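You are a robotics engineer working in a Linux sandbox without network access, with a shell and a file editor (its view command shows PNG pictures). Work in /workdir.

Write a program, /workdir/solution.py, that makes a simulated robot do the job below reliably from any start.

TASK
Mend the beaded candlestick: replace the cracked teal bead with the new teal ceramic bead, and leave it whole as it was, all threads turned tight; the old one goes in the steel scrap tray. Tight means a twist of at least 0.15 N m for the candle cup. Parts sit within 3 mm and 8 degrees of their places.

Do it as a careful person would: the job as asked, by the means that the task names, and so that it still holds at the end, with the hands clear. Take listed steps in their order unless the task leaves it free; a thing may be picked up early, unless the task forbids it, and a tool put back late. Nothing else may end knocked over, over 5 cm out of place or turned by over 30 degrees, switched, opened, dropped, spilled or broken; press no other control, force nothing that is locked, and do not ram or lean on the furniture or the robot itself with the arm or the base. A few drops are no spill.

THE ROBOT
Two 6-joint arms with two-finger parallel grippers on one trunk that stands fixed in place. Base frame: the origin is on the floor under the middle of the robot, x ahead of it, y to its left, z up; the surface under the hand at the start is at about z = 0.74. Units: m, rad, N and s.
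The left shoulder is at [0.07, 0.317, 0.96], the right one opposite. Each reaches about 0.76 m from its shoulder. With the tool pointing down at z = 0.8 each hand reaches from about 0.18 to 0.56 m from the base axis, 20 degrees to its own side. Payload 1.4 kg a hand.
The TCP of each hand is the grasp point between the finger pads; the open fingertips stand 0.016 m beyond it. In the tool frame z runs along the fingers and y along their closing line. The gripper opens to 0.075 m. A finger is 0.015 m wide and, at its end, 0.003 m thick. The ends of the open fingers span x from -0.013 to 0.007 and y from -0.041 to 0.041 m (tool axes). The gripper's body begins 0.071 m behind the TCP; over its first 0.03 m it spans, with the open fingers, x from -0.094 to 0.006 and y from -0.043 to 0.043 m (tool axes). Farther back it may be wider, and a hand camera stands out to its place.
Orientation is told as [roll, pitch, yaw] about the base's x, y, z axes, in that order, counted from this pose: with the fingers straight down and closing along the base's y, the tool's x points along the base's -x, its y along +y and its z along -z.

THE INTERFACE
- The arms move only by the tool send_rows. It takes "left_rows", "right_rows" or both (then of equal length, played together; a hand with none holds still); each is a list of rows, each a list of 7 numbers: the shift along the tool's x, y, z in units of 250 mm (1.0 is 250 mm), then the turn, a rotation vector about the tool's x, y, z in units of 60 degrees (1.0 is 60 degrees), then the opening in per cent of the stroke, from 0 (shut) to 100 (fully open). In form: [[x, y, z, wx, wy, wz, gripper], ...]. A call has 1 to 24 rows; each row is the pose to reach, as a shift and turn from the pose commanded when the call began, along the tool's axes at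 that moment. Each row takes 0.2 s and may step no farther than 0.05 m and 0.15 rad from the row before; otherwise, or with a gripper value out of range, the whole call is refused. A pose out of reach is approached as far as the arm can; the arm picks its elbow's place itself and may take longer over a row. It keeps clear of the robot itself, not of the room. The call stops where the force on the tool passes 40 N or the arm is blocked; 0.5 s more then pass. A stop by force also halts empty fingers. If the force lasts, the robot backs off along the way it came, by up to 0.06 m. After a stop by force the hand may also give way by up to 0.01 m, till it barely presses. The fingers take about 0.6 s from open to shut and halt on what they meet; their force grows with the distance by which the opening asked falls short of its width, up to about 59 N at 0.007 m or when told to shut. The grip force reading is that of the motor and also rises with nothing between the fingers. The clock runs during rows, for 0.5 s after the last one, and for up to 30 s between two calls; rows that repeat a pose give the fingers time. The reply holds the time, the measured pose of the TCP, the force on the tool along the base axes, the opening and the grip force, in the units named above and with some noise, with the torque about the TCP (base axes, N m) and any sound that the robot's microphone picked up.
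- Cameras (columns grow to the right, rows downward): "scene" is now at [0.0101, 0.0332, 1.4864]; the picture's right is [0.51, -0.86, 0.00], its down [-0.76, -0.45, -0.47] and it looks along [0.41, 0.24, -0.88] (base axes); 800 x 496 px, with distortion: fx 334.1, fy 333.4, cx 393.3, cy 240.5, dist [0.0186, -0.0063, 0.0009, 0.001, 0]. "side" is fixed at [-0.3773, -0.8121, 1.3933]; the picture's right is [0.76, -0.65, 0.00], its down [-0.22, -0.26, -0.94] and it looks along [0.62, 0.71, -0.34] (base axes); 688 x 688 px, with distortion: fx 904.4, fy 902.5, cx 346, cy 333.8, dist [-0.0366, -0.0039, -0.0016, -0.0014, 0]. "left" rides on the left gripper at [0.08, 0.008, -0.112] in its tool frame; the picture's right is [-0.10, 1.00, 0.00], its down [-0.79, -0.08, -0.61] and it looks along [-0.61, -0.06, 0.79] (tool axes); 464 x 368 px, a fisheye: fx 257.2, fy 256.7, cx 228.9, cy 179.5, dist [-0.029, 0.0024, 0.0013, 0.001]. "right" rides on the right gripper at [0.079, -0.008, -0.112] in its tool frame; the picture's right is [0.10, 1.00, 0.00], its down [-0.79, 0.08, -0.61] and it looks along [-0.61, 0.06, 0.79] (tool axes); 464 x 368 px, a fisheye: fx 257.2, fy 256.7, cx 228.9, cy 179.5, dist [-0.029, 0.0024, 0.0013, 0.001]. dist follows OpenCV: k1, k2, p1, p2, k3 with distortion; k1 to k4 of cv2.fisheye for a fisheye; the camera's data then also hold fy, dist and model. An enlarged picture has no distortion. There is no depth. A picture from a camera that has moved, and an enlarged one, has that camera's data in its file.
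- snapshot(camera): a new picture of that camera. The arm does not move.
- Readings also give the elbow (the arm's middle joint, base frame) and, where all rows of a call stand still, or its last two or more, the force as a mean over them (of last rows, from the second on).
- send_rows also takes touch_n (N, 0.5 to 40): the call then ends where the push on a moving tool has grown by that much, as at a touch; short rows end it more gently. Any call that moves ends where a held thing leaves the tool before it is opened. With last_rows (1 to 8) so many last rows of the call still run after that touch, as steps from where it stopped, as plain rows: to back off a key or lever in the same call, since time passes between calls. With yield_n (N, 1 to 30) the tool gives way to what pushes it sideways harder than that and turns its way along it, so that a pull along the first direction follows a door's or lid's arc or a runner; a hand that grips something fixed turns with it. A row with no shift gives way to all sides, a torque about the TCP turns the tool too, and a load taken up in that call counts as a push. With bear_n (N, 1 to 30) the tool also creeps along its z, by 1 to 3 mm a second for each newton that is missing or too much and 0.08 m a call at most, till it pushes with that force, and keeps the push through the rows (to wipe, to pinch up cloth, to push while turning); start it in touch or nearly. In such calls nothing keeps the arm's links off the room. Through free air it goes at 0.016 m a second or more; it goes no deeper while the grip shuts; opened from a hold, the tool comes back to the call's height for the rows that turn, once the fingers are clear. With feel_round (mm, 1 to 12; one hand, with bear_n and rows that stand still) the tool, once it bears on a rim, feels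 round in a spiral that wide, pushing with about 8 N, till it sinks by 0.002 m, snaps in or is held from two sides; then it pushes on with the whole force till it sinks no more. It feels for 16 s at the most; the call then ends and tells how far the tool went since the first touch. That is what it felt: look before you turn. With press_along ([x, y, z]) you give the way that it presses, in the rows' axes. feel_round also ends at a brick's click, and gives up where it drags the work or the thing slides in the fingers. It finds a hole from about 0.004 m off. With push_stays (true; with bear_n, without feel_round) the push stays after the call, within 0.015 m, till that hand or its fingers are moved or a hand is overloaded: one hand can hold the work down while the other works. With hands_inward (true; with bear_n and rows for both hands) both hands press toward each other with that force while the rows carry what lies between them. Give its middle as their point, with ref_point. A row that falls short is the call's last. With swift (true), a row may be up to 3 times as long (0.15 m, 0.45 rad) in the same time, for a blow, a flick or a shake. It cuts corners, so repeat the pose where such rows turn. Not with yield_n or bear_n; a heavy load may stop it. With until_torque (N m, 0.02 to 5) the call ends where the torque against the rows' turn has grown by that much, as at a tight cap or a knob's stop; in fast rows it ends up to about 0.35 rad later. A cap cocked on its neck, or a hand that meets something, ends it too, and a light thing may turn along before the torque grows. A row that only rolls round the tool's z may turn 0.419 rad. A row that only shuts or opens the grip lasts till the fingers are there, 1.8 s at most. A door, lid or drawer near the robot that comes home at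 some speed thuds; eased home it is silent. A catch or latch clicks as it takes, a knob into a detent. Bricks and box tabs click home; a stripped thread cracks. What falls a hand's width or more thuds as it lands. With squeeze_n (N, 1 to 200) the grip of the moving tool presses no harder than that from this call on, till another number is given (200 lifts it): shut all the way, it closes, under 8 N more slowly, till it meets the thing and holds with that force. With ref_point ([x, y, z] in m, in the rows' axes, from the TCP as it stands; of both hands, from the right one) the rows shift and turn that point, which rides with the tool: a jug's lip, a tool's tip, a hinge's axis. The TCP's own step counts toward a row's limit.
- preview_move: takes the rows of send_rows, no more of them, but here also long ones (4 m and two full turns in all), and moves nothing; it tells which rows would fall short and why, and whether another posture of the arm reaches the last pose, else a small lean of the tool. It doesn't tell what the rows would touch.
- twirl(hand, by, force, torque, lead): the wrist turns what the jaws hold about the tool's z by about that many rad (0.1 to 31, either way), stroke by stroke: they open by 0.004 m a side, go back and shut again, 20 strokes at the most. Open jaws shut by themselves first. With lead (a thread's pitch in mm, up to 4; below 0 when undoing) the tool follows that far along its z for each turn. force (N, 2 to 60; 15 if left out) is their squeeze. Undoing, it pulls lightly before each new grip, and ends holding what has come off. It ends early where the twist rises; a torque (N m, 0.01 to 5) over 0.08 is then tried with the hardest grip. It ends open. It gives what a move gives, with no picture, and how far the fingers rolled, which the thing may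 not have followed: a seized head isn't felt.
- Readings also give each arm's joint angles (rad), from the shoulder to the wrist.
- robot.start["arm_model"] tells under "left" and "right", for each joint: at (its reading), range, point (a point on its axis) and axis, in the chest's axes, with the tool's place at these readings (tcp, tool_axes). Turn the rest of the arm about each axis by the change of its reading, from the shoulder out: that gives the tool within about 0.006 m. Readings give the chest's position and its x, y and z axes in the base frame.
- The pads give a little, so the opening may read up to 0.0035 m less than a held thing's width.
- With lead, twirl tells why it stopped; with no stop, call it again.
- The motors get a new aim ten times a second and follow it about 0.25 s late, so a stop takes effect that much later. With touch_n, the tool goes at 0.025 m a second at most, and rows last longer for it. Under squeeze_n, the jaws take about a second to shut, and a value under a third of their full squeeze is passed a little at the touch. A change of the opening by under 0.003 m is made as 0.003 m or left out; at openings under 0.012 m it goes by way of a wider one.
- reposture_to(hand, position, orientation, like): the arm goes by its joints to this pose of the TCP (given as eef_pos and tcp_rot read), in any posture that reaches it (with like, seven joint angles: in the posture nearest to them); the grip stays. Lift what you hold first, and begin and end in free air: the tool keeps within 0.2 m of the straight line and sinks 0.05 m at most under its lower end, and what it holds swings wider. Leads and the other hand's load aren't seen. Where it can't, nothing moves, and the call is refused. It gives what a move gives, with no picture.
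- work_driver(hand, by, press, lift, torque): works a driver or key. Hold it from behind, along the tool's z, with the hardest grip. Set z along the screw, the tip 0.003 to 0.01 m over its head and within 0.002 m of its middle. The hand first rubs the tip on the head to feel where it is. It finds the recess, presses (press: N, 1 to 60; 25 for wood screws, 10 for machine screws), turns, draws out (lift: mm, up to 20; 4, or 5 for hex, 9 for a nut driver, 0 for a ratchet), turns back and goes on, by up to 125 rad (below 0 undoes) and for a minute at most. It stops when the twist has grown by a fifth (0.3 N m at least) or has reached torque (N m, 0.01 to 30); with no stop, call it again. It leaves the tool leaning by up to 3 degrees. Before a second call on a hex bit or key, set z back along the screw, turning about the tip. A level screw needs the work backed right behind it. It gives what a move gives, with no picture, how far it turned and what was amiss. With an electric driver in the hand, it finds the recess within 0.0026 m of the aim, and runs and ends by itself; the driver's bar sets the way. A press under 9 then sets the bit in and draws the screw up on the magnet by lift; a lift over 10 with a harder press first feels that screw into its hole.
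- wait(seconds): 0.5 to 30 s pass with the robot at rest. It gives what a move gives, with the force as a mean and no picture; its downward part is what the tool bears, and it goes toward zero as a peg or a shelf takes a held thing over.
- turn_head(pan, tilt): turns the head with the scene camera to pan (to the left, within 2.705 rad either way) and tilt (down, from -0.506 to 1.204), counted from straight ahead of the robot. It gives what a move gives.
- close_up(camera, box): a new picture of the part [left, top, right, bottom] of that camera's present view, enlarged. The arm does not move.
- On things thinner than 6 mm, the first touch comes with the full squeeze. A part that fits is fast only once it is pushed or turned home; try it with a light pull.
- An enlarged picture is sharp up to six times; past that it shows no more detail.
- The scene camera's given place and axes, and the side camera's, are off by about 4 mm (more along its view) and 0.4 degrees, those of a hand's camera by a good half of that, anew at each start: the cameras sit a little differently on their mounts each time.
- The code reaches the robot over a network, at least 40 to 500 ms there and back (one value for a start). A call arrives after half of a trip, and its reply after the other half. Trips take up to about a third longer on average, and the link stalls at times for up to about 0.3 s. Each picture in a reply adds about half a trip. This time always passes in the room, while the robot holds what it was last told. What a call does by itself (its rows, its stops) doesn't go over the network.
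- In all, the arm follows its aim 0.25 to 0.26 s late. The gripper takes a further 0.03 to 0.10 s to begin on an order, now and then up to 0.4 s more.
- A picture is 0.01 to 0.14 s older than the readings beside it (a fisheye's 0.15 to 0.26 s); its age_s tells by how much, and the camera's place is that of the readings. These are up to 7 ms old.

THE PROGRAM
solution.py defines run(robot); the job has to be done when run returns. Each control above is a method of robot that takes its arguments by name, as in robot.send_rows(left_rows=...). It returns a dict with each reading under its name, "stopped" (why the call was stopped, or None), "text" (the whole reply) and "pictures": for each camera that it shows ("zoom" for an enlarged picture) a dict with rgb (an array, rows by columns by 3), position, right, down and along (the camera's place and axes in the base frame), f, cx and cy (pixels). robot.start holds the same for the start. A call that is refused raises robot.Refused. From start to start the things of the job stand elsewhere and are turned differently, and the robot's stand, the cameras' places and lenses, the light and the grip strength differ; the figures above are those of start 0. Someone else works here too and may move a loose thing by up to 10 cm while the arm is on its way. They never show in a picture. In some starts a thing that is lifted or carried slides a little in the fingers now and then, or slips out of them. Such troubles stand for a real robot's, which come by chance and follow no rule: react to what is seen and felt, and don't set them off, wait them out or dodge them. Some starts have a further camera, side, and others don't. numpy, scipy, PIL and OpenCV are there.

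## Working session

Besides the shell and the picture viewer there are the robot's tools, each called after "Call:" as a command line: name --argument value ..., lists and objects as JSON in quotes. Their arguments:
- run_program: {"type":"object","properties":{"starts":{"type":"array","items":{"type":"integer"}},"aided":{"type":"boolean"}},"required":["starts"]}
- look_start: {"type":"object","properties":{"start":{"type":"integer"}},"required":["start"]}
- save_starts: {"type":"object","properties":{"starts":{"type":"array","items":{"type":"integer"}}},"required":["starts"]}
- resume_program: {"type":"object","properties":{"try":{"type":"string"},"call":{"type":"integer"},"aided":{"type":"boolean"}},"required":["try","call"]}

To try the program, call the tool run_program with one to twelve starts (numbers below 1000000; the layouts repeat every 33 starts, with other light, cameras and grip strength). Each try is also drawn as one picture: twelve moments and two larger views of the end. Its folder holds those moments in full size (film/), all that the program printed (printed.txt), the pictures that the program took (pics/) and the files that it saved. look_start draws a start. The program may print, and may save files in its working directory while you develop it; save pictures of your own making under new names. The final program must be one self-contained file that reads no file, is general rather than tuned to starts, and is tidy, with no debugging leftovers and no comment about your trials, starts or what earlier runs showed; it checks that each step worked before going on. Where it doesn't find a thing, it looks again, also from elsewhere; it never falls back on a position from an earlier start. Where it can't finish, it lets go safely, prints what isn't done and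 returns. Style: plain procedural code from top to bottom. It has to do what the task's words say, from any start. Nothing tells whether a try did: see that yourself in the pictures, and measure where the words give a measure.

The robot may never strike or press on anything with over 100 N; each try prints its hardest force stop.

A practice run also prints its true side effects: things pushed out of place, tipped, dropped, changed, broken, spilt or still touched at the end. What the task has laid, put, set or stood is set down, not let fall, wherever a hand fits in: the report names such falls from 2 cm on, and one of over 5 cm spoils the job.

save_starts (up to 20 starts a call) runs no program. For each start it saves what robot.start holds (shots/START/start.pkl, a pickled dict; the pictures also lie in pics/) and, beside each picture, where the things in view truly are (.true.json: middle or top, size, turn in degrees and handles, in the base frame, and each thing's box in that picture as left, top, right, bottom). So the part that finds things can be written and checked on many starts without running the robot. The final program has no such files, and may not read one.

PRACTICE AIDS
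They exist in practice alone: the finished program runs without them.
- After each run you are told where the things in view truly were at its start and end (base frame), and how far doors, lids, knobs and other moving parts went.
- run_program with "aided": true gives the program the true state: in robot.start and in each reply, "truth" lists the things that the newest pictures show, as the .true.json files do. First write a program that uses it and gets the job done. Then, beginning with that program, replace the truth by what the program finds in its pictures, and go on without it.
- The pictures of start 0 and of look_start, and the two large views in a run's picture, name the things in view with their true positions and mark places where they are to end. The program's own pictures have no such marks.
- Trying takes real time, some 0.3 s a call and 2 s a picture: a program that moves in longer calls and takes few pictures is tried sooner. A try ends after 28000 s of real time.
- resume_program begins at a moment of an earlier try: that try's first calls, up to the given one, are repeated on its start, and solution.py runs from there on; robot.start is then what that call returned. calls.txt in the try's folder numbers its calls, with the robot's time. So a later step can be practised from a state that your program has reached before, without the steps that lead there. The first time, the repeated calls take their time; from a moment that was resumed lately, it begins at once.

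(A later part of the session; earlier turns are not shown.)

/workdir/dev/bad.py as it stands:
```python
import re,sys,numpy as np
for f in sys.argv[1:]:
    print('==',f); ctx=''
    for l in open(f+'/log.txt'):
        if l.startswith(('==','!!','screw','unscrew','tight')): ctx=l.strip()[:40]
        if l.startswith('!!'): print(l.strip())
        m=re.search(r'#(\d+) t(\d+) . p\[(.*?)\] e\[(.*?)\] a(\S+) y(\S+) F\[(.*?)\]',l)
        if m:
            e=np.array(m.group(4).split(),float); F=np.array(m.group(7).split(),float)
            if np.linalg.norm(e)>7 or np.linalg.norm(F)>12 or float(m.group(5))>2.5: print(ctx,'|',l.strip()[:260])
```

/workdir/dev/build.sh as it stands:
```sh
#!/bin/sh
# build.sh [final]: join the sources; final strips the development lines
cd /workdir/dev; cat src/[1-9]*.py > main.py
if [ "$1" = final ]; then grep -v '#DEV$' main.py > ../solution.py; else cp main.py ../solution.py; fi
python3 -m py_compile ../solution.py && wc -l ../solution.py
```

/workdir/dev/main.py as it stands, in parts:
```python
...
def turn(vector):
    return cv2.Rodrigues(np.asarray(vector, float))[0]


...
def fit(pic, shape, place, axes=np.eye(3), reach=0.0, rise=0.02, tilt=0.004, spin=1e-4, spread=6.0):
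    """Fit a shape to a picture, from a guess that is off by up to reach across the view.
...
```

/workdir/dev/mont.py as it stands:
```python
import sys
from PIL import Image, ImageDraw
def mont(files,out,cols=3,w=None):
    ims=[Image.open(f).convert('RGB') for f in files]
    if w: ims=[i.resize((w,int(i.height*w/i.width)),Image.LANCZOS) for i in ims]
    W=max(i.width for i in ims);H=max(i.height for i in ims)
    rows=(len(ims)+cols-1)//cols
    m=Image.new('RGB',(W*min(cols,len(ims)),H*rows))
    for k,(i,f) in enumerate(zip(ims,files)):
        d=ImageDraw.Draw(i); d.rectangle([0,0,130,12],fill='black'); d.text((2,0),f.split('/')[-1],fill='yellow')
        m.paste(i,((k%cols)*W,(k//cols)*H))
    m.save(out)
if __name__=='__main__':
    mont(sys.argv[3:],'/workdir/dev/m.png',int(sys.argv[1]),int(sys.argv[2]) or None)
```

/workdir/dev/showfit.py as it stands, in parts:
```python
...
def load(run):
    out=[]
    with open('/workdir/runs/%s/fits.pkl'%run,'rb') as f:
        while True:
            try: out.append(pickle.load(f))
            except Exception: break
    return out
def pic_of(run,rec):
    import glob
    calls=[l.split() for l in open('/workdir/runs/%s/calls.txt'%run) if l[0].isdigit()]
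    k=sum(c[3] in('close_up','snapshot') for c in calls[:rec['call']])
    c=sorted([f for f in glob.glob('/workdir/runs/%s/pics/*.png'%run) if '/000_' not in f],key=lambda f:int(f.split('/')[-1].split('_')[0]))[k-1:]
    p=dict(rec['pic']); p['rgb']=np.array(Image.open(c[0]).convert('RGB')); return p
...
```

View /workdir/dev/m.png

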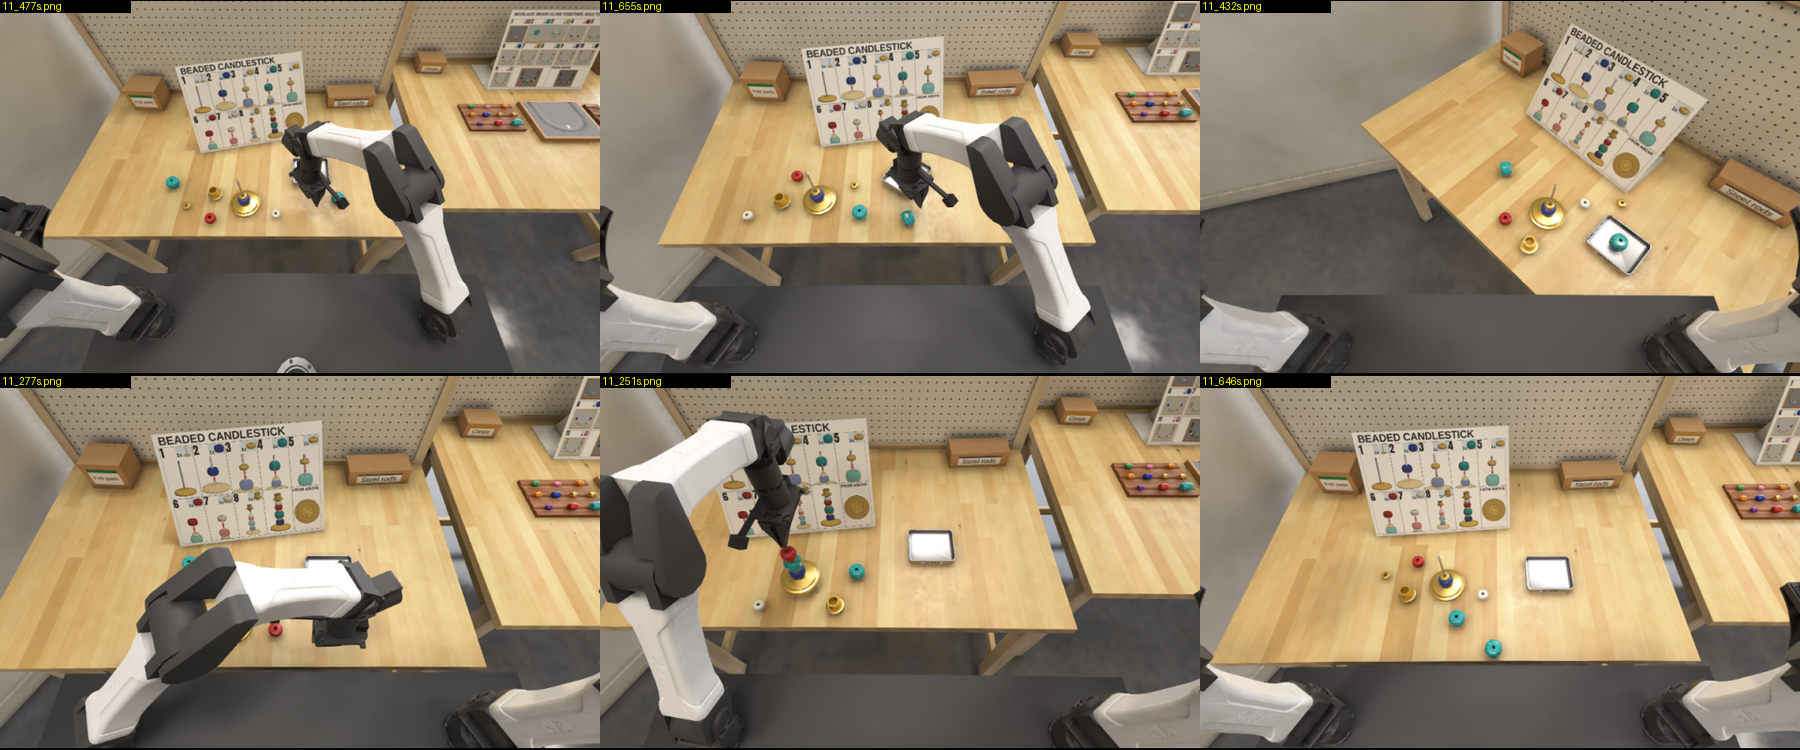

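```bash
cd /workdir; sh dev/build.sh; for s in 5 9; do grep -a -n -B3 'MISHAP' runs/018_start$s/log.txt | head -8 | cut -c1-150; done; grep -a -B2 ' tray \[5' runs/018_start13/log.txt | head -8 | cut -c1-150;  grep -a -B2 '   tray \[5' runs/018_start7/log.txt | head -3| cut -c1-150; cd dev; python3 - <<'E'
import showfit as S
for run in ['018_start5','018_start9','018_start13','018_start7']:
    R=S.load(run)
    print(run,[(r['call'],round(r['score'],2)) for r in R if ('lines' in r['shape'] and len(r['shape']['lines'])==1) or r['tilt']==0.06][:14])
E
```

```text
1331 ../solution.py
22-tips [ 0.9 -1.7 -5.1] 0.85
23-calib [0. 0. 0. 0. 0. 0.] [-0.9  1.6  5. ] [-0.02  0.03 -0.01] [447.3 182.3 740. ] rms 0.41
24-whole [438.5 194.2 738. ] [-0.13 -0.04] 0.32
25:!! MISHAP the candlestick is not where it was
--
33-== shift stick [447. 182. 740.] [435. 215. 740.]
34-    #17 t34 l p[447.5 181.5 957.1] e[ 0.2 -0.8  2.1] a0.4 y-17 F[-6  1 -2] Tz0.05 g75.0/0   
35-whole [444.4 191.8 736.4] [ 0.89 -1.05] 0.26
44-whole [336.3  61.4 733.9] [ 2.42 -3.8 ] 0.67
45-    #23 t43 l p[343.4  51.9 950.9] e[ 1.  -0.1  2.4] a0.3 y-41 F[-2  2 -1] Tz0.03 g74.6/0   
46-whole [336.8  61.3 737.8] [0.73 0.26] 0.35
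47:!! MISHAP the candlestick is not where it was
--
54-   is new score 0.76 colour 1.00
55-    #31 t61 l p[338.8  37.  957.8] e[-4.6  0.4  2.8] a0.4 y-43 F[-3  3 -1] Tz0.01 g74.6/0   
56-whole [343.7  57.2 740.9] [-0.02 -1.61] 0.33
survey real 10 cpu 1
spot stick [550.6 145.6 736.3] 0.54 0.70 3
spot tray [549.  -54.1 740. ] 90.0 0.94
--
    #186 t352 r p[ 421.2 -120.3  949. ] e[-0.7 -2.3 -0.2] a0.2 y27 F[2 0 0] Tz-0.01 g42.2/16   
      TRUE cracked teal bead [ 0.42  -0.123  0.941] tilt 17 yaw -73.0
   tray [542.9 -41.4 739.3] 0.32
--
    #179 t348 r p[ 412.7 -105.5  947.3] e[-1.4 -2.2 -1.9] a0.3 y29 F[ 2  2 -1] Tz-0.02 g41.9/19   
      TRUE cracked teal bead [ 0.412 -0.115  0.936] tilt 17 yaw -83.0
   tray [528.3 -28.7 741.5] 0.32
018_start5 [(10, np.float64(0.31)), (10, np.float64(0.32)), (18, np.float64(0.25)), (18, np.float64(0.26)), (26, np.float64(0.25)), (26, np.float64(0.25)), (34, np.float64(0.24)), (34, np.float64(0.24)), (42, np.float64(0.24)), (42, np.float64(0.24)), (50, np.float64(0.25)), (50, np.float64(0.25)), (58, np.float64(0.25)), (58, np.float64(0.25))]
018_start9 [(11, np.float64(0.63)), (11, np.float64(0.63)), (13, np.float64(0.64)), (13, np.float64(0.64)), (22, np.float64(0.67)), (22, np.float64(0.67)), (24, np.float64(0.34)), (24, np.float64(0.35)), (32, np.float64(0.33)), (32, np.float64(0.33)), (40, np.float64(0.33)), (40, np.float64(0.33)), (48, np.float64(0.34)), (48, np.float64(0.34))]
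018_start13 [(11, np.float64(0.68)), (11, np.float64(0.68)), (13, np.float64(0.68)), (13, np.float64(0.68)), (22, np.float64(0.67)), (22, np.float64(0.67)), (24, np.float64(0.68)), (24, np.float64(0.68)), (26, np.float64(0.63)), (26, np.float64(0.63)), (28, np.float64(0.65)), (28, np.float64(0.65)), (187, np.float64(0.32)), (214, np.float64(0.33))]
018_start7 [(11, np.float64(0.72)), (11, np.float64(0.72)), (13, np.float64(0.71)), (13, np.float64(0.71)), (21, np.float64(0.72)), (21, np.float64(0.72)), (23, np.float64(0.7)), (23, np.float64(0.69)), (25, np.float64(0.67)), (25, np.float64(0.67)), (27, np.float64(0.68)), (27, np.float64(0.68)), (180, np.float64(0.32)), (207, np.float64(0.32))]
```

```bash
cd /workdir/dev; python3 showfit.py 018_start5:10 018_start5:18 018_start9:22 018_start9:24 018_start9:32 018_start13:187 018_start7:180 018_start13:11
```

```text
(no output)
```

View /workdir/dev/m.png

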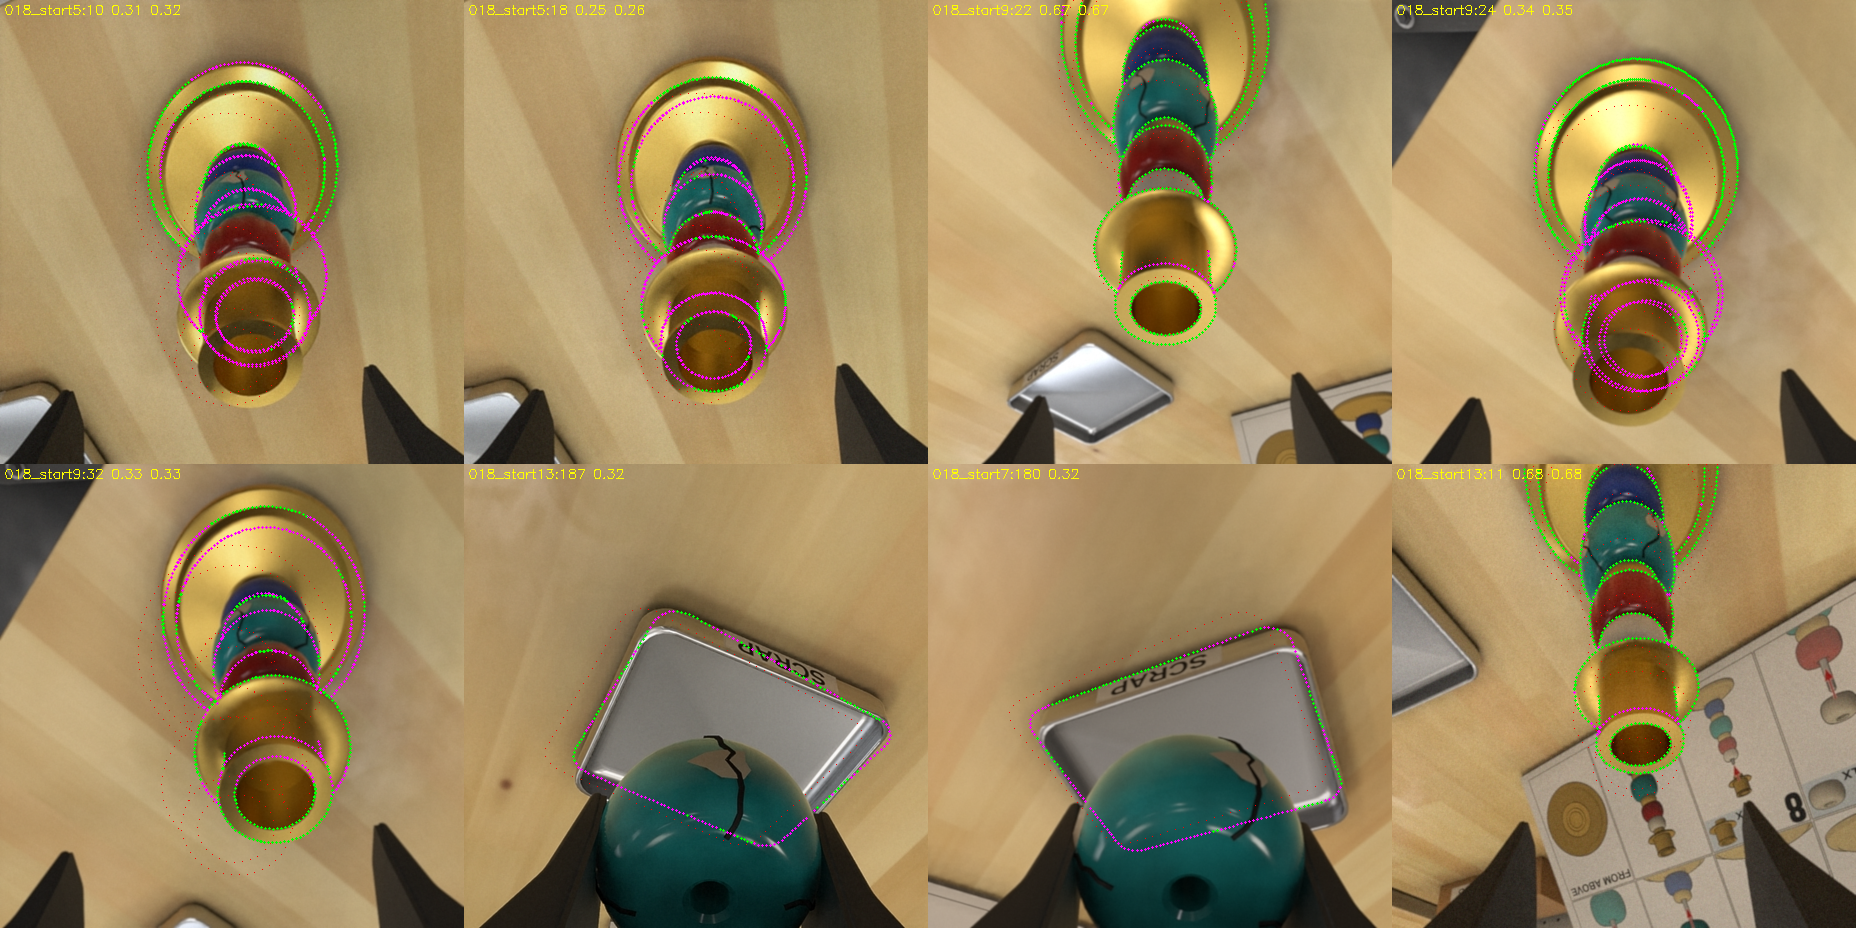

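```bash
cd /workdir; cat runs/01[78]_start*/log.txt | grep -a '^   is ' | awk '{print $2,$4,$6}' | python3 -c "
import sys,numpy as np,collections
D=collections.defaultdict(list)
for l in sys.stdin:
    n,s,c=l.split(); D[n].append((float(s),float(c)))
for n,v in D.items():
    v=np.array(v); print(n,len(v),'score pct',np.percentile(v[:,0],[0,1,5,25,50,90]).round(2),'colour',np.percentile(v[:,1],[0,1,5,25,50]).round(2)); print('    low',sorted(set(map(tuple,v[(v[:,0]<.47)|(v[:,1]<.6)].tolist())))[:30])
"; cat runs/01[78]_start*/log.txt | grep -a '^   stick' | awk '{print $NF}' | sort -n | awk '{a[NR]=$1} END{print a[1],a[5],a[20],a[int(NR/2)],NR}'
cd dev; cat > t15.py <<'E'
import showfit as S, main as M, numpy as np, time
for run,calls in (('018_start5',(10,18,26,34)),('018_start9',(22,24,32,40))):
    R=S.load(run)
    for c in calls:
        r=[x for x in R if x['call']==c][0]; p=S.pic_of(run,r); t=time.time(); out=[]
        for a in (0,.06,-.06):
            for b in (0,.06,-.06):
                f=M.fit(p,r['shape'],r['guess'],M.turn([a,b,0]),reach=.03,tilt=.06,spread=14)
                out.append('%.2f'%f.score)
                if f.score>.5: last=np.round(f.place*1000,1),np.round(np.degrees(f.axes[:2,2]),2)
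        print(run,c,out,last,'%.1fs'%(time.time()-t))
E
python3 t15.py
```

```text
new 119 score pct [0.23 0.27 0.33 0.65 0.75 0.78] colour [0.33 0.35 0.43 0.97 0.99]
    low [(0.23, 0.9), (0.26, 0.83), (0.29, 0.57), (0.32, 0.47), (0.33, 0.35), (0.33, 0.45), (0.35, 0.35), (0.35, 0.43), (0.35, 0.65), (0.35, 0.91), (0.36, 0.6), (0.37, 0.33), (0.37, 0.72), (0.38, 0.39), (0.39, 0.38), (0.41, 0.59), (0.42, 0.4), (0.43, 0.66), (0.43, 0.96), (0.46, 0.99)]
cup 335 score pct [0.54 0.55 0.58 0.62 0.64 0.7 ] colour [1. 1. 1. 1. 1.]
    low []
white 99 score pct [0.53 0.54 0.58 0.66 0.7  0.75] colour [0.69 0.7  0.74 0.91 0.93]
    low []
red 100 score pct [0.04 0.18 0.55 0.67 0.71 0.76] colour [0.   0.84 0.88 0.93 0.96]
    low [(0.04, 0.0), (0.18, 0.99)]
spacer 96 score pct [0.22 0.28 0.5  0.62 0.68 0.76] colour [0.07 0.1  0.63 0.86 0.9 ]
    low [(0.22, 0.07), (0.28, 0.1), (0.46, 0.94)]
old 219 score pct [0.08 0.5  0.53 0.56 0.62 0.7 ] colour [0.   0.83 0.84 0.97 0.98]
    low [(0.08, 0.0)]
0.55 0.55 0.58 0.65 465
018_start5 10 ['0.31', '0.69', '0.31', '0.32', '0.69', '0.29', '0.30', '0.29', '0.30'] (array([436.9, 194.4, 740.5]), array([ 4.6 , -2.22])) 1.7s
018_start5 18 ['0.25', '0.69', '0.30', '0.34', '0.69', '0.28', '0.30', '0.29', '0.31'] (array([435.7, 194.8, 740. ]), array([ 4.76, -2.28])) 1.6s
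018_start5 26 ['0.25', '0.69', '0.31', '0.34', '0.69', '0.29', '0.30', '0.29', '0.30'] (array([436.3, 193.7, 740.6]), array([ 4.64, -2.21])) 1.9s
018_start5 34 ['0.24', '0.70', '0.31', '0.32', '0.70', '0.28', '0.27', '0.28', '0.31'] (array([436.2, 193.5, 740.4]), array([ 4.63, -2.14])) 1.9s
018_start9 22 ['0.67', '0.66', '0.24', '0.67', '0.67', '0.38', '0.25', '0.24', '0.24'] (array([336.3,  61.4, 733.9]), array([ 2.42, -3.8 ])) 1.7s
018_start9 24 ['0.34', '0.34', '0.29', '0.67', '0.66', '0.29', '0.28', '0.24', '0.28'] (array([336.5,  61.8, 739. ]), array([ 2.44, -3.73])) 1.7s
018_start9 32 ['0.33', '0.66', '0.28', '0.66', '0.66', '0.30', '0.25', '0.23', '0.27'] (array([337.5,  63.2, 740.1]), array([ 2.23, -3.78])) 1.7s
018_start9 40 ['0.33', '0.64', '0.28', '0.65', '0.64', '0.31', '0.26', '0.23', '0.26'] (array([336.9,  63.3, 740.1]), array([ 2.35, -3.81])) 1.6s
```

```bash
cd /workdir; grep -a -n -A12 'MISHAP' runs/018_start28/log.txt | cut -c1-140 | head -40; ls runs/018_start28/*.png; ls runs/018_start28/pics | tail -32 | tr '\n' ' '; python3 dev/mont.py 2 580 runs/018_start28/map5.png $(ls runs/018_start28/map2*.png | head -1)
```

```text
419:!! MISHAP the old part is not where it was
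420-    #260 t450 r p[ 196.1 -524.8  993.4] e[ 1.1 -1.1 -1.8] a0.3 y4 F[ 2 -2  1] Tz-0.03 g61.3/0   
421-    #261 t451 r p[ 150.8 -530.5 1000.8] e[ 0.8 -0.6  1. ] a0.1 y-0 F[ 0  1 -1] Tz0.00 g61.3/0   
422-survey real 513 cpu 14
423-spot stick [428.1 230.4 737. ] 0.60 0.68 1
424-spot tray [583.4 -46.7 739.8] 90.0 0.92
425-spot new [571.6 134.1 739.3] 2
426-   is new score 0.74 colour 0.99
427-spot cup [438.8 338.5 739.3] 2
428-   is cup score 0.65 colour 1.00
429-spot white [381.5 132.1 739.6] 3
430-   is white score 0.74 colour 0.99
431-spot red [393.7 426.4 739.5] 1
runs/018_start28/film.png
runs/018_start28/map263.png
runs/018_start28/map272.png
runs/018_start28/map281.png
runs/018_start28/map292.png
runs/018_start28/map4.png
314_zoom.json 314_zoom.png 315_zoom.json 315_zoom.png 316_zoom.json 316_zoom.png 317_zoom.json 317_zoom.png 318_zoom.json 318_zoom.png 320_scene.json 320_scene.png 321_zoom.json 321_zoom.png 322_zoom.json 322_zoom.png 323_zoom.json 323_zoom.png 324_zoom.json 324_zoom.png 325_zoom.json 325_zoom.png 326_zoom.json 326_zoom.png 327_zoom.json 327_zoom.png 328_left.json 328_left.png 329_right.json 329_right.png 331_scene.json 331_scene.png Traceback (most recent call last):
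  File "/workdir/dev/mont.py", line 14, in <module>
    mont(sys.argv[3:],'/workdir/dev/m.png',int(sys.argv[1]),int(sys.argv[2]) or None)
    ~~~~^^^^^^^^^^^^^^^^^^^^^^^^^^^^^^^^^^^^^^^^^^^^^^^^^^^^^^^^^^^^^^^^^^^^^^^^^^^^^
  File "/workdir/dev/mont.py", line 4, in mont
    ims=[Image.open(f).convert('RGB') for f in files]
         ~~~~~~~~~~^^^
    fp = builtins.open(filename, "rb")
FileNotFoundError: [Errno 2] No such file or directory: 'runs/018_start28/map5.png'
```

View /workdir/dev/m.png

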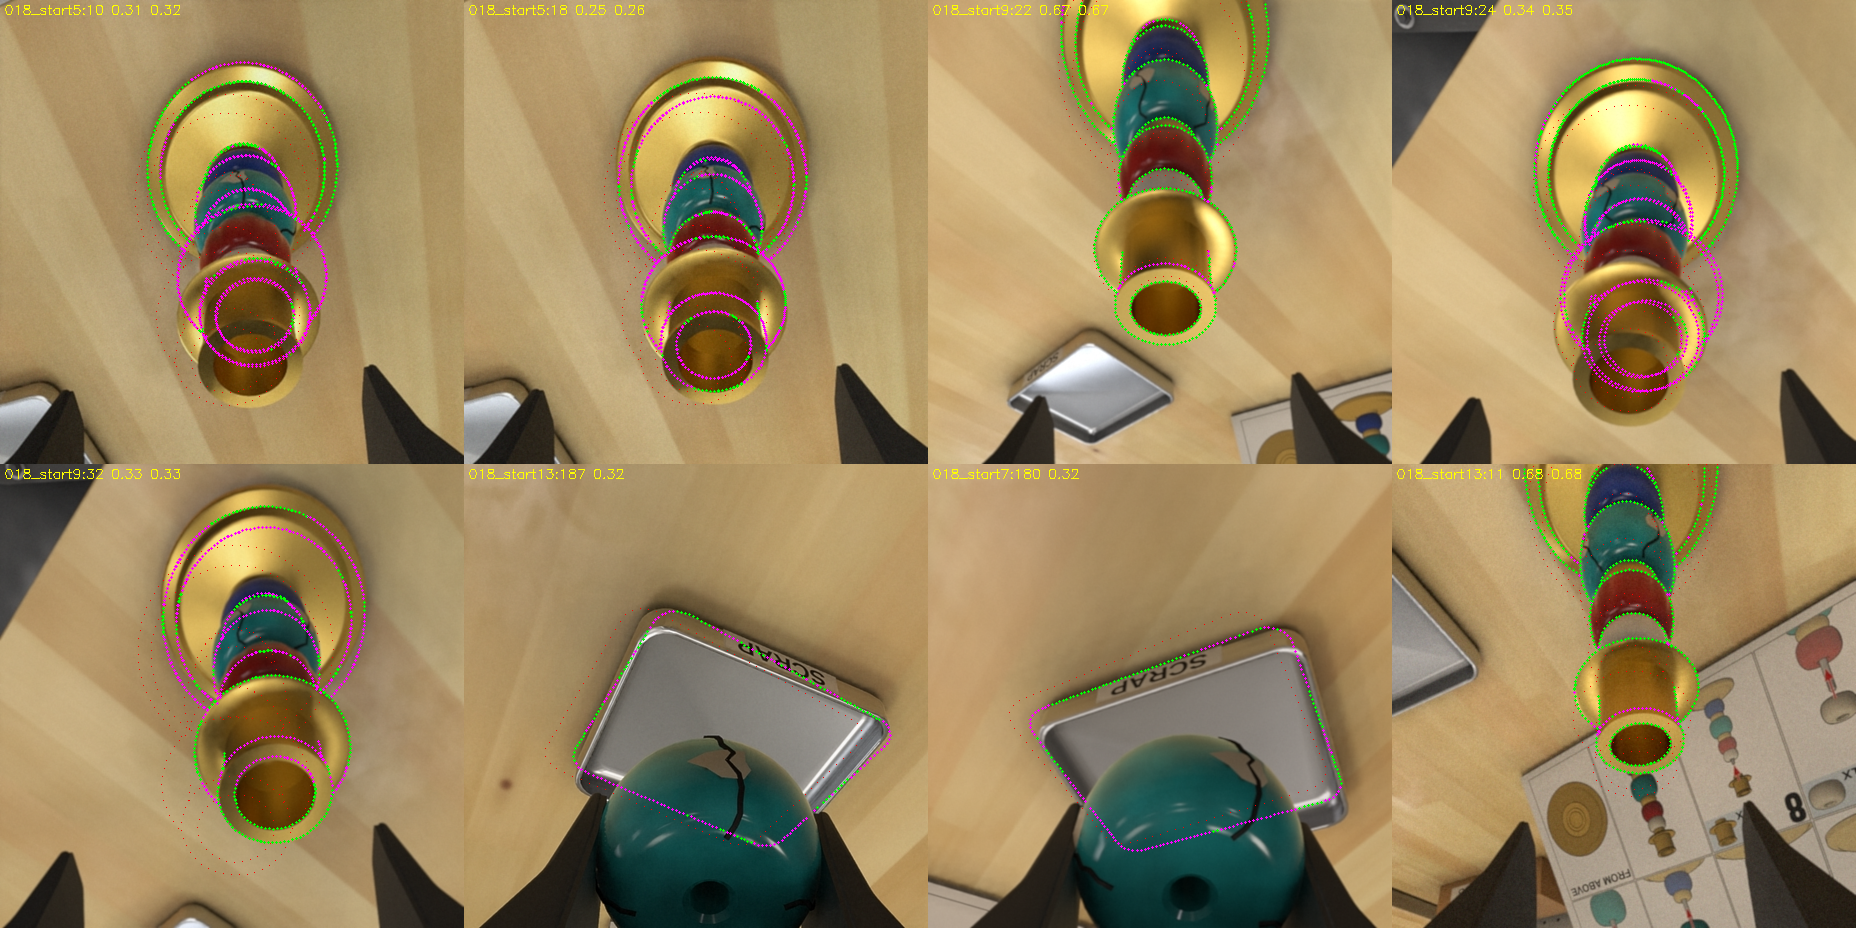

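```bash
cd /workdir/dev; cat > t16.py <<'E'
import cv2,numpy as np,glob,sys
sys.path.insert(0,'.'); import main as M
rows=[]
for run in ('018_start28','018_start25','018_start6','018_start13'):
    fs=sorted(glob.glob('../runs/%s/map*.png'%run),key=lambda f:int(f.split('map')[-1][:-4]))
    ims=[cv2.imread(f)[...,::-1] for f in fs[:2]]; h=ims[0].shape[0]//2
    a,b=[im[:h] for im in ims]
    la,lb=[cv2.cvtColor(x.astype(np.float32)/255,cv2.COLOR_RGB2Lab) for x in (a,b)]
    d=np.linalg.norm(la-lb,axis=2)
    m=np.dstack([np.clip(d*10,0,255)]*3).astype(np.uint8); m[d>12]=(255,0,0)
    rows.append(np.hstack([b,ims[1][h:],m]))
cv2.imwrite('m.png',np.vstack(rows)[...,::-1])
E
python3 t16.py
```

```text
(no output)
```

View /workdir/dev/m.png

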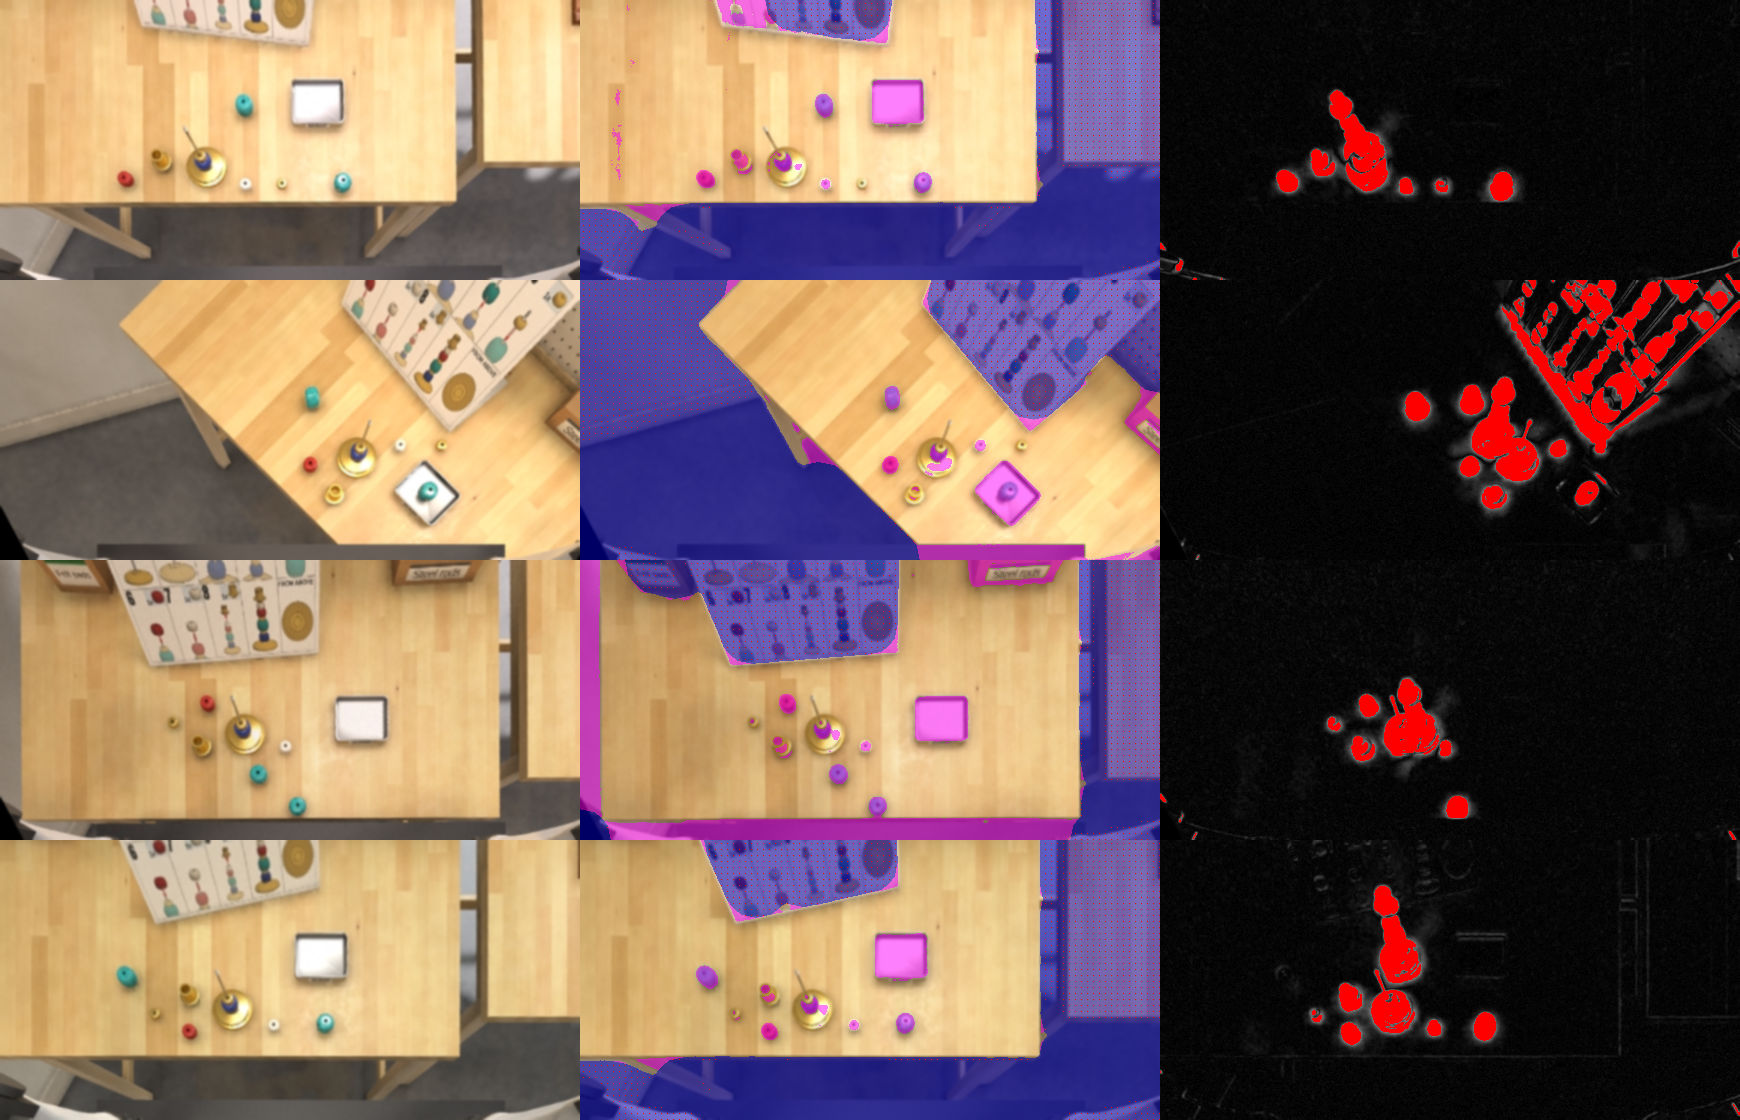

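```bash
cd /workdir/dev; cat > t16.py <<'E'
import cv2,numpy as np,glob,sys
sys.path.insert(0,'.'); import main as M
rows=[]
for run in ('018_start28','018_start25','018_start6','018_start13'):
    fs=sorted(glob.glob('../runs/%s/map*.png'%run),key=lambda f:int(f.split('map')[-1][:-4]))
    ims=[cv2.imread(f)[...,::-1] for f in fs[:2]]; h=ims[0].shape[0]//2
    b=np.ascontiguousarray(ims[1][:h])
    d=np.linalg.norm(b.astype(float)-cv2.medianBlur(b,31),axis=2)
    m=np.dstack([np.clip(d*5,0,255)]*3).astype(np.uint8); m[d>35]=(255,0,0)
    rows.append(np.hstack([b,m]))
cv2.imwrite('m1.png',np.vstack(rows)[...,::-1])
E
python3 t16.py; cd ..; python3 dev/mont.py 3 600 runs/018_start25/film/0[0-9]*.png runs/018_start25/film/10*; grep -a '^==' runs/018_start25/log.txt; python3 dev/bad.py runs/018_start25 | cut -c1-200
```

```text
== shift stick [453. -88. 740.] [ 405. -130.  740.]
== take off cup
== set cup [300. -85. 740.] [0.73 0.  ]
== take off white
== set white [ 420. -250.  740.] [0.14 0.  ]
== take off red
== set red [375. -25. 740.] [0.72 0.  ]
== take off spacer
== set spacer [ 420. -355.  740.] [-1.35  0.  ]
== take off old
== set old [ 302. -315.  744.] [-0.06  0.  ]
== pick new [527. 106. 740.] [0.72 0.6 ]
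== set new [ 225. -415.  740.] [-1.41  0.6 ]
== runs/018_start25
== shift stick [453. -88. 740.] [ 405. - | #16 t35 r p[457.  -79.8 921.5] e[ 4.7 -2.1 -8. ] a1.3 y-60 F[ -2  -2 -13] Tz0.02 g28.5/40
== shift stick [453. -88. 740.] [ 405. - | #19 t41 r p[ 401.2 -127.   925.2] e[-2.9  4.2  5.6] a1.6 y-60 F[-1  0  0] Tz0.02 g74.9/0
unscrew 0 142.97 False | #34 t76 r p[ 394.6 -142.9  911.9] e[ 0.2 -0.7 -1.5] a0.5 y128 F[-3  2 17] Tz0.04 g28.5/55 {'bear_n': 15}
== set red [375. -25. 740.] [0.72 0.  ] | #140 t307 r p[373.  -22.7 799. ] e[-2.3  2.  -6.9] a0.9 y41 F[ 3  2 -2] Tz-0.07 g47.5/0
== pick new [527. 106. 740.] [0.72 0.6 ] | #171 t374 r p[524.7 101.2 835.5] e[ 3.  -0.1  6.6] a0.7 y41 F[0 1 0] Tz0.06 g61.6/0
== set new [ 225. -415.  740.] [-1.41  0 | #178 t386 r p[429.8  25.  905.2] e[143.9 400.8 -45.2] a48.7 y41 F[0 1 0] Tz-0.02 g0.0/11  stopped in row 6 (right hand): the held thing left the tool; the co
!! MISHAP the new part is not in the fingers
!! STUCK the candlestick, the tray or a loose part is nowhere to be seen
```

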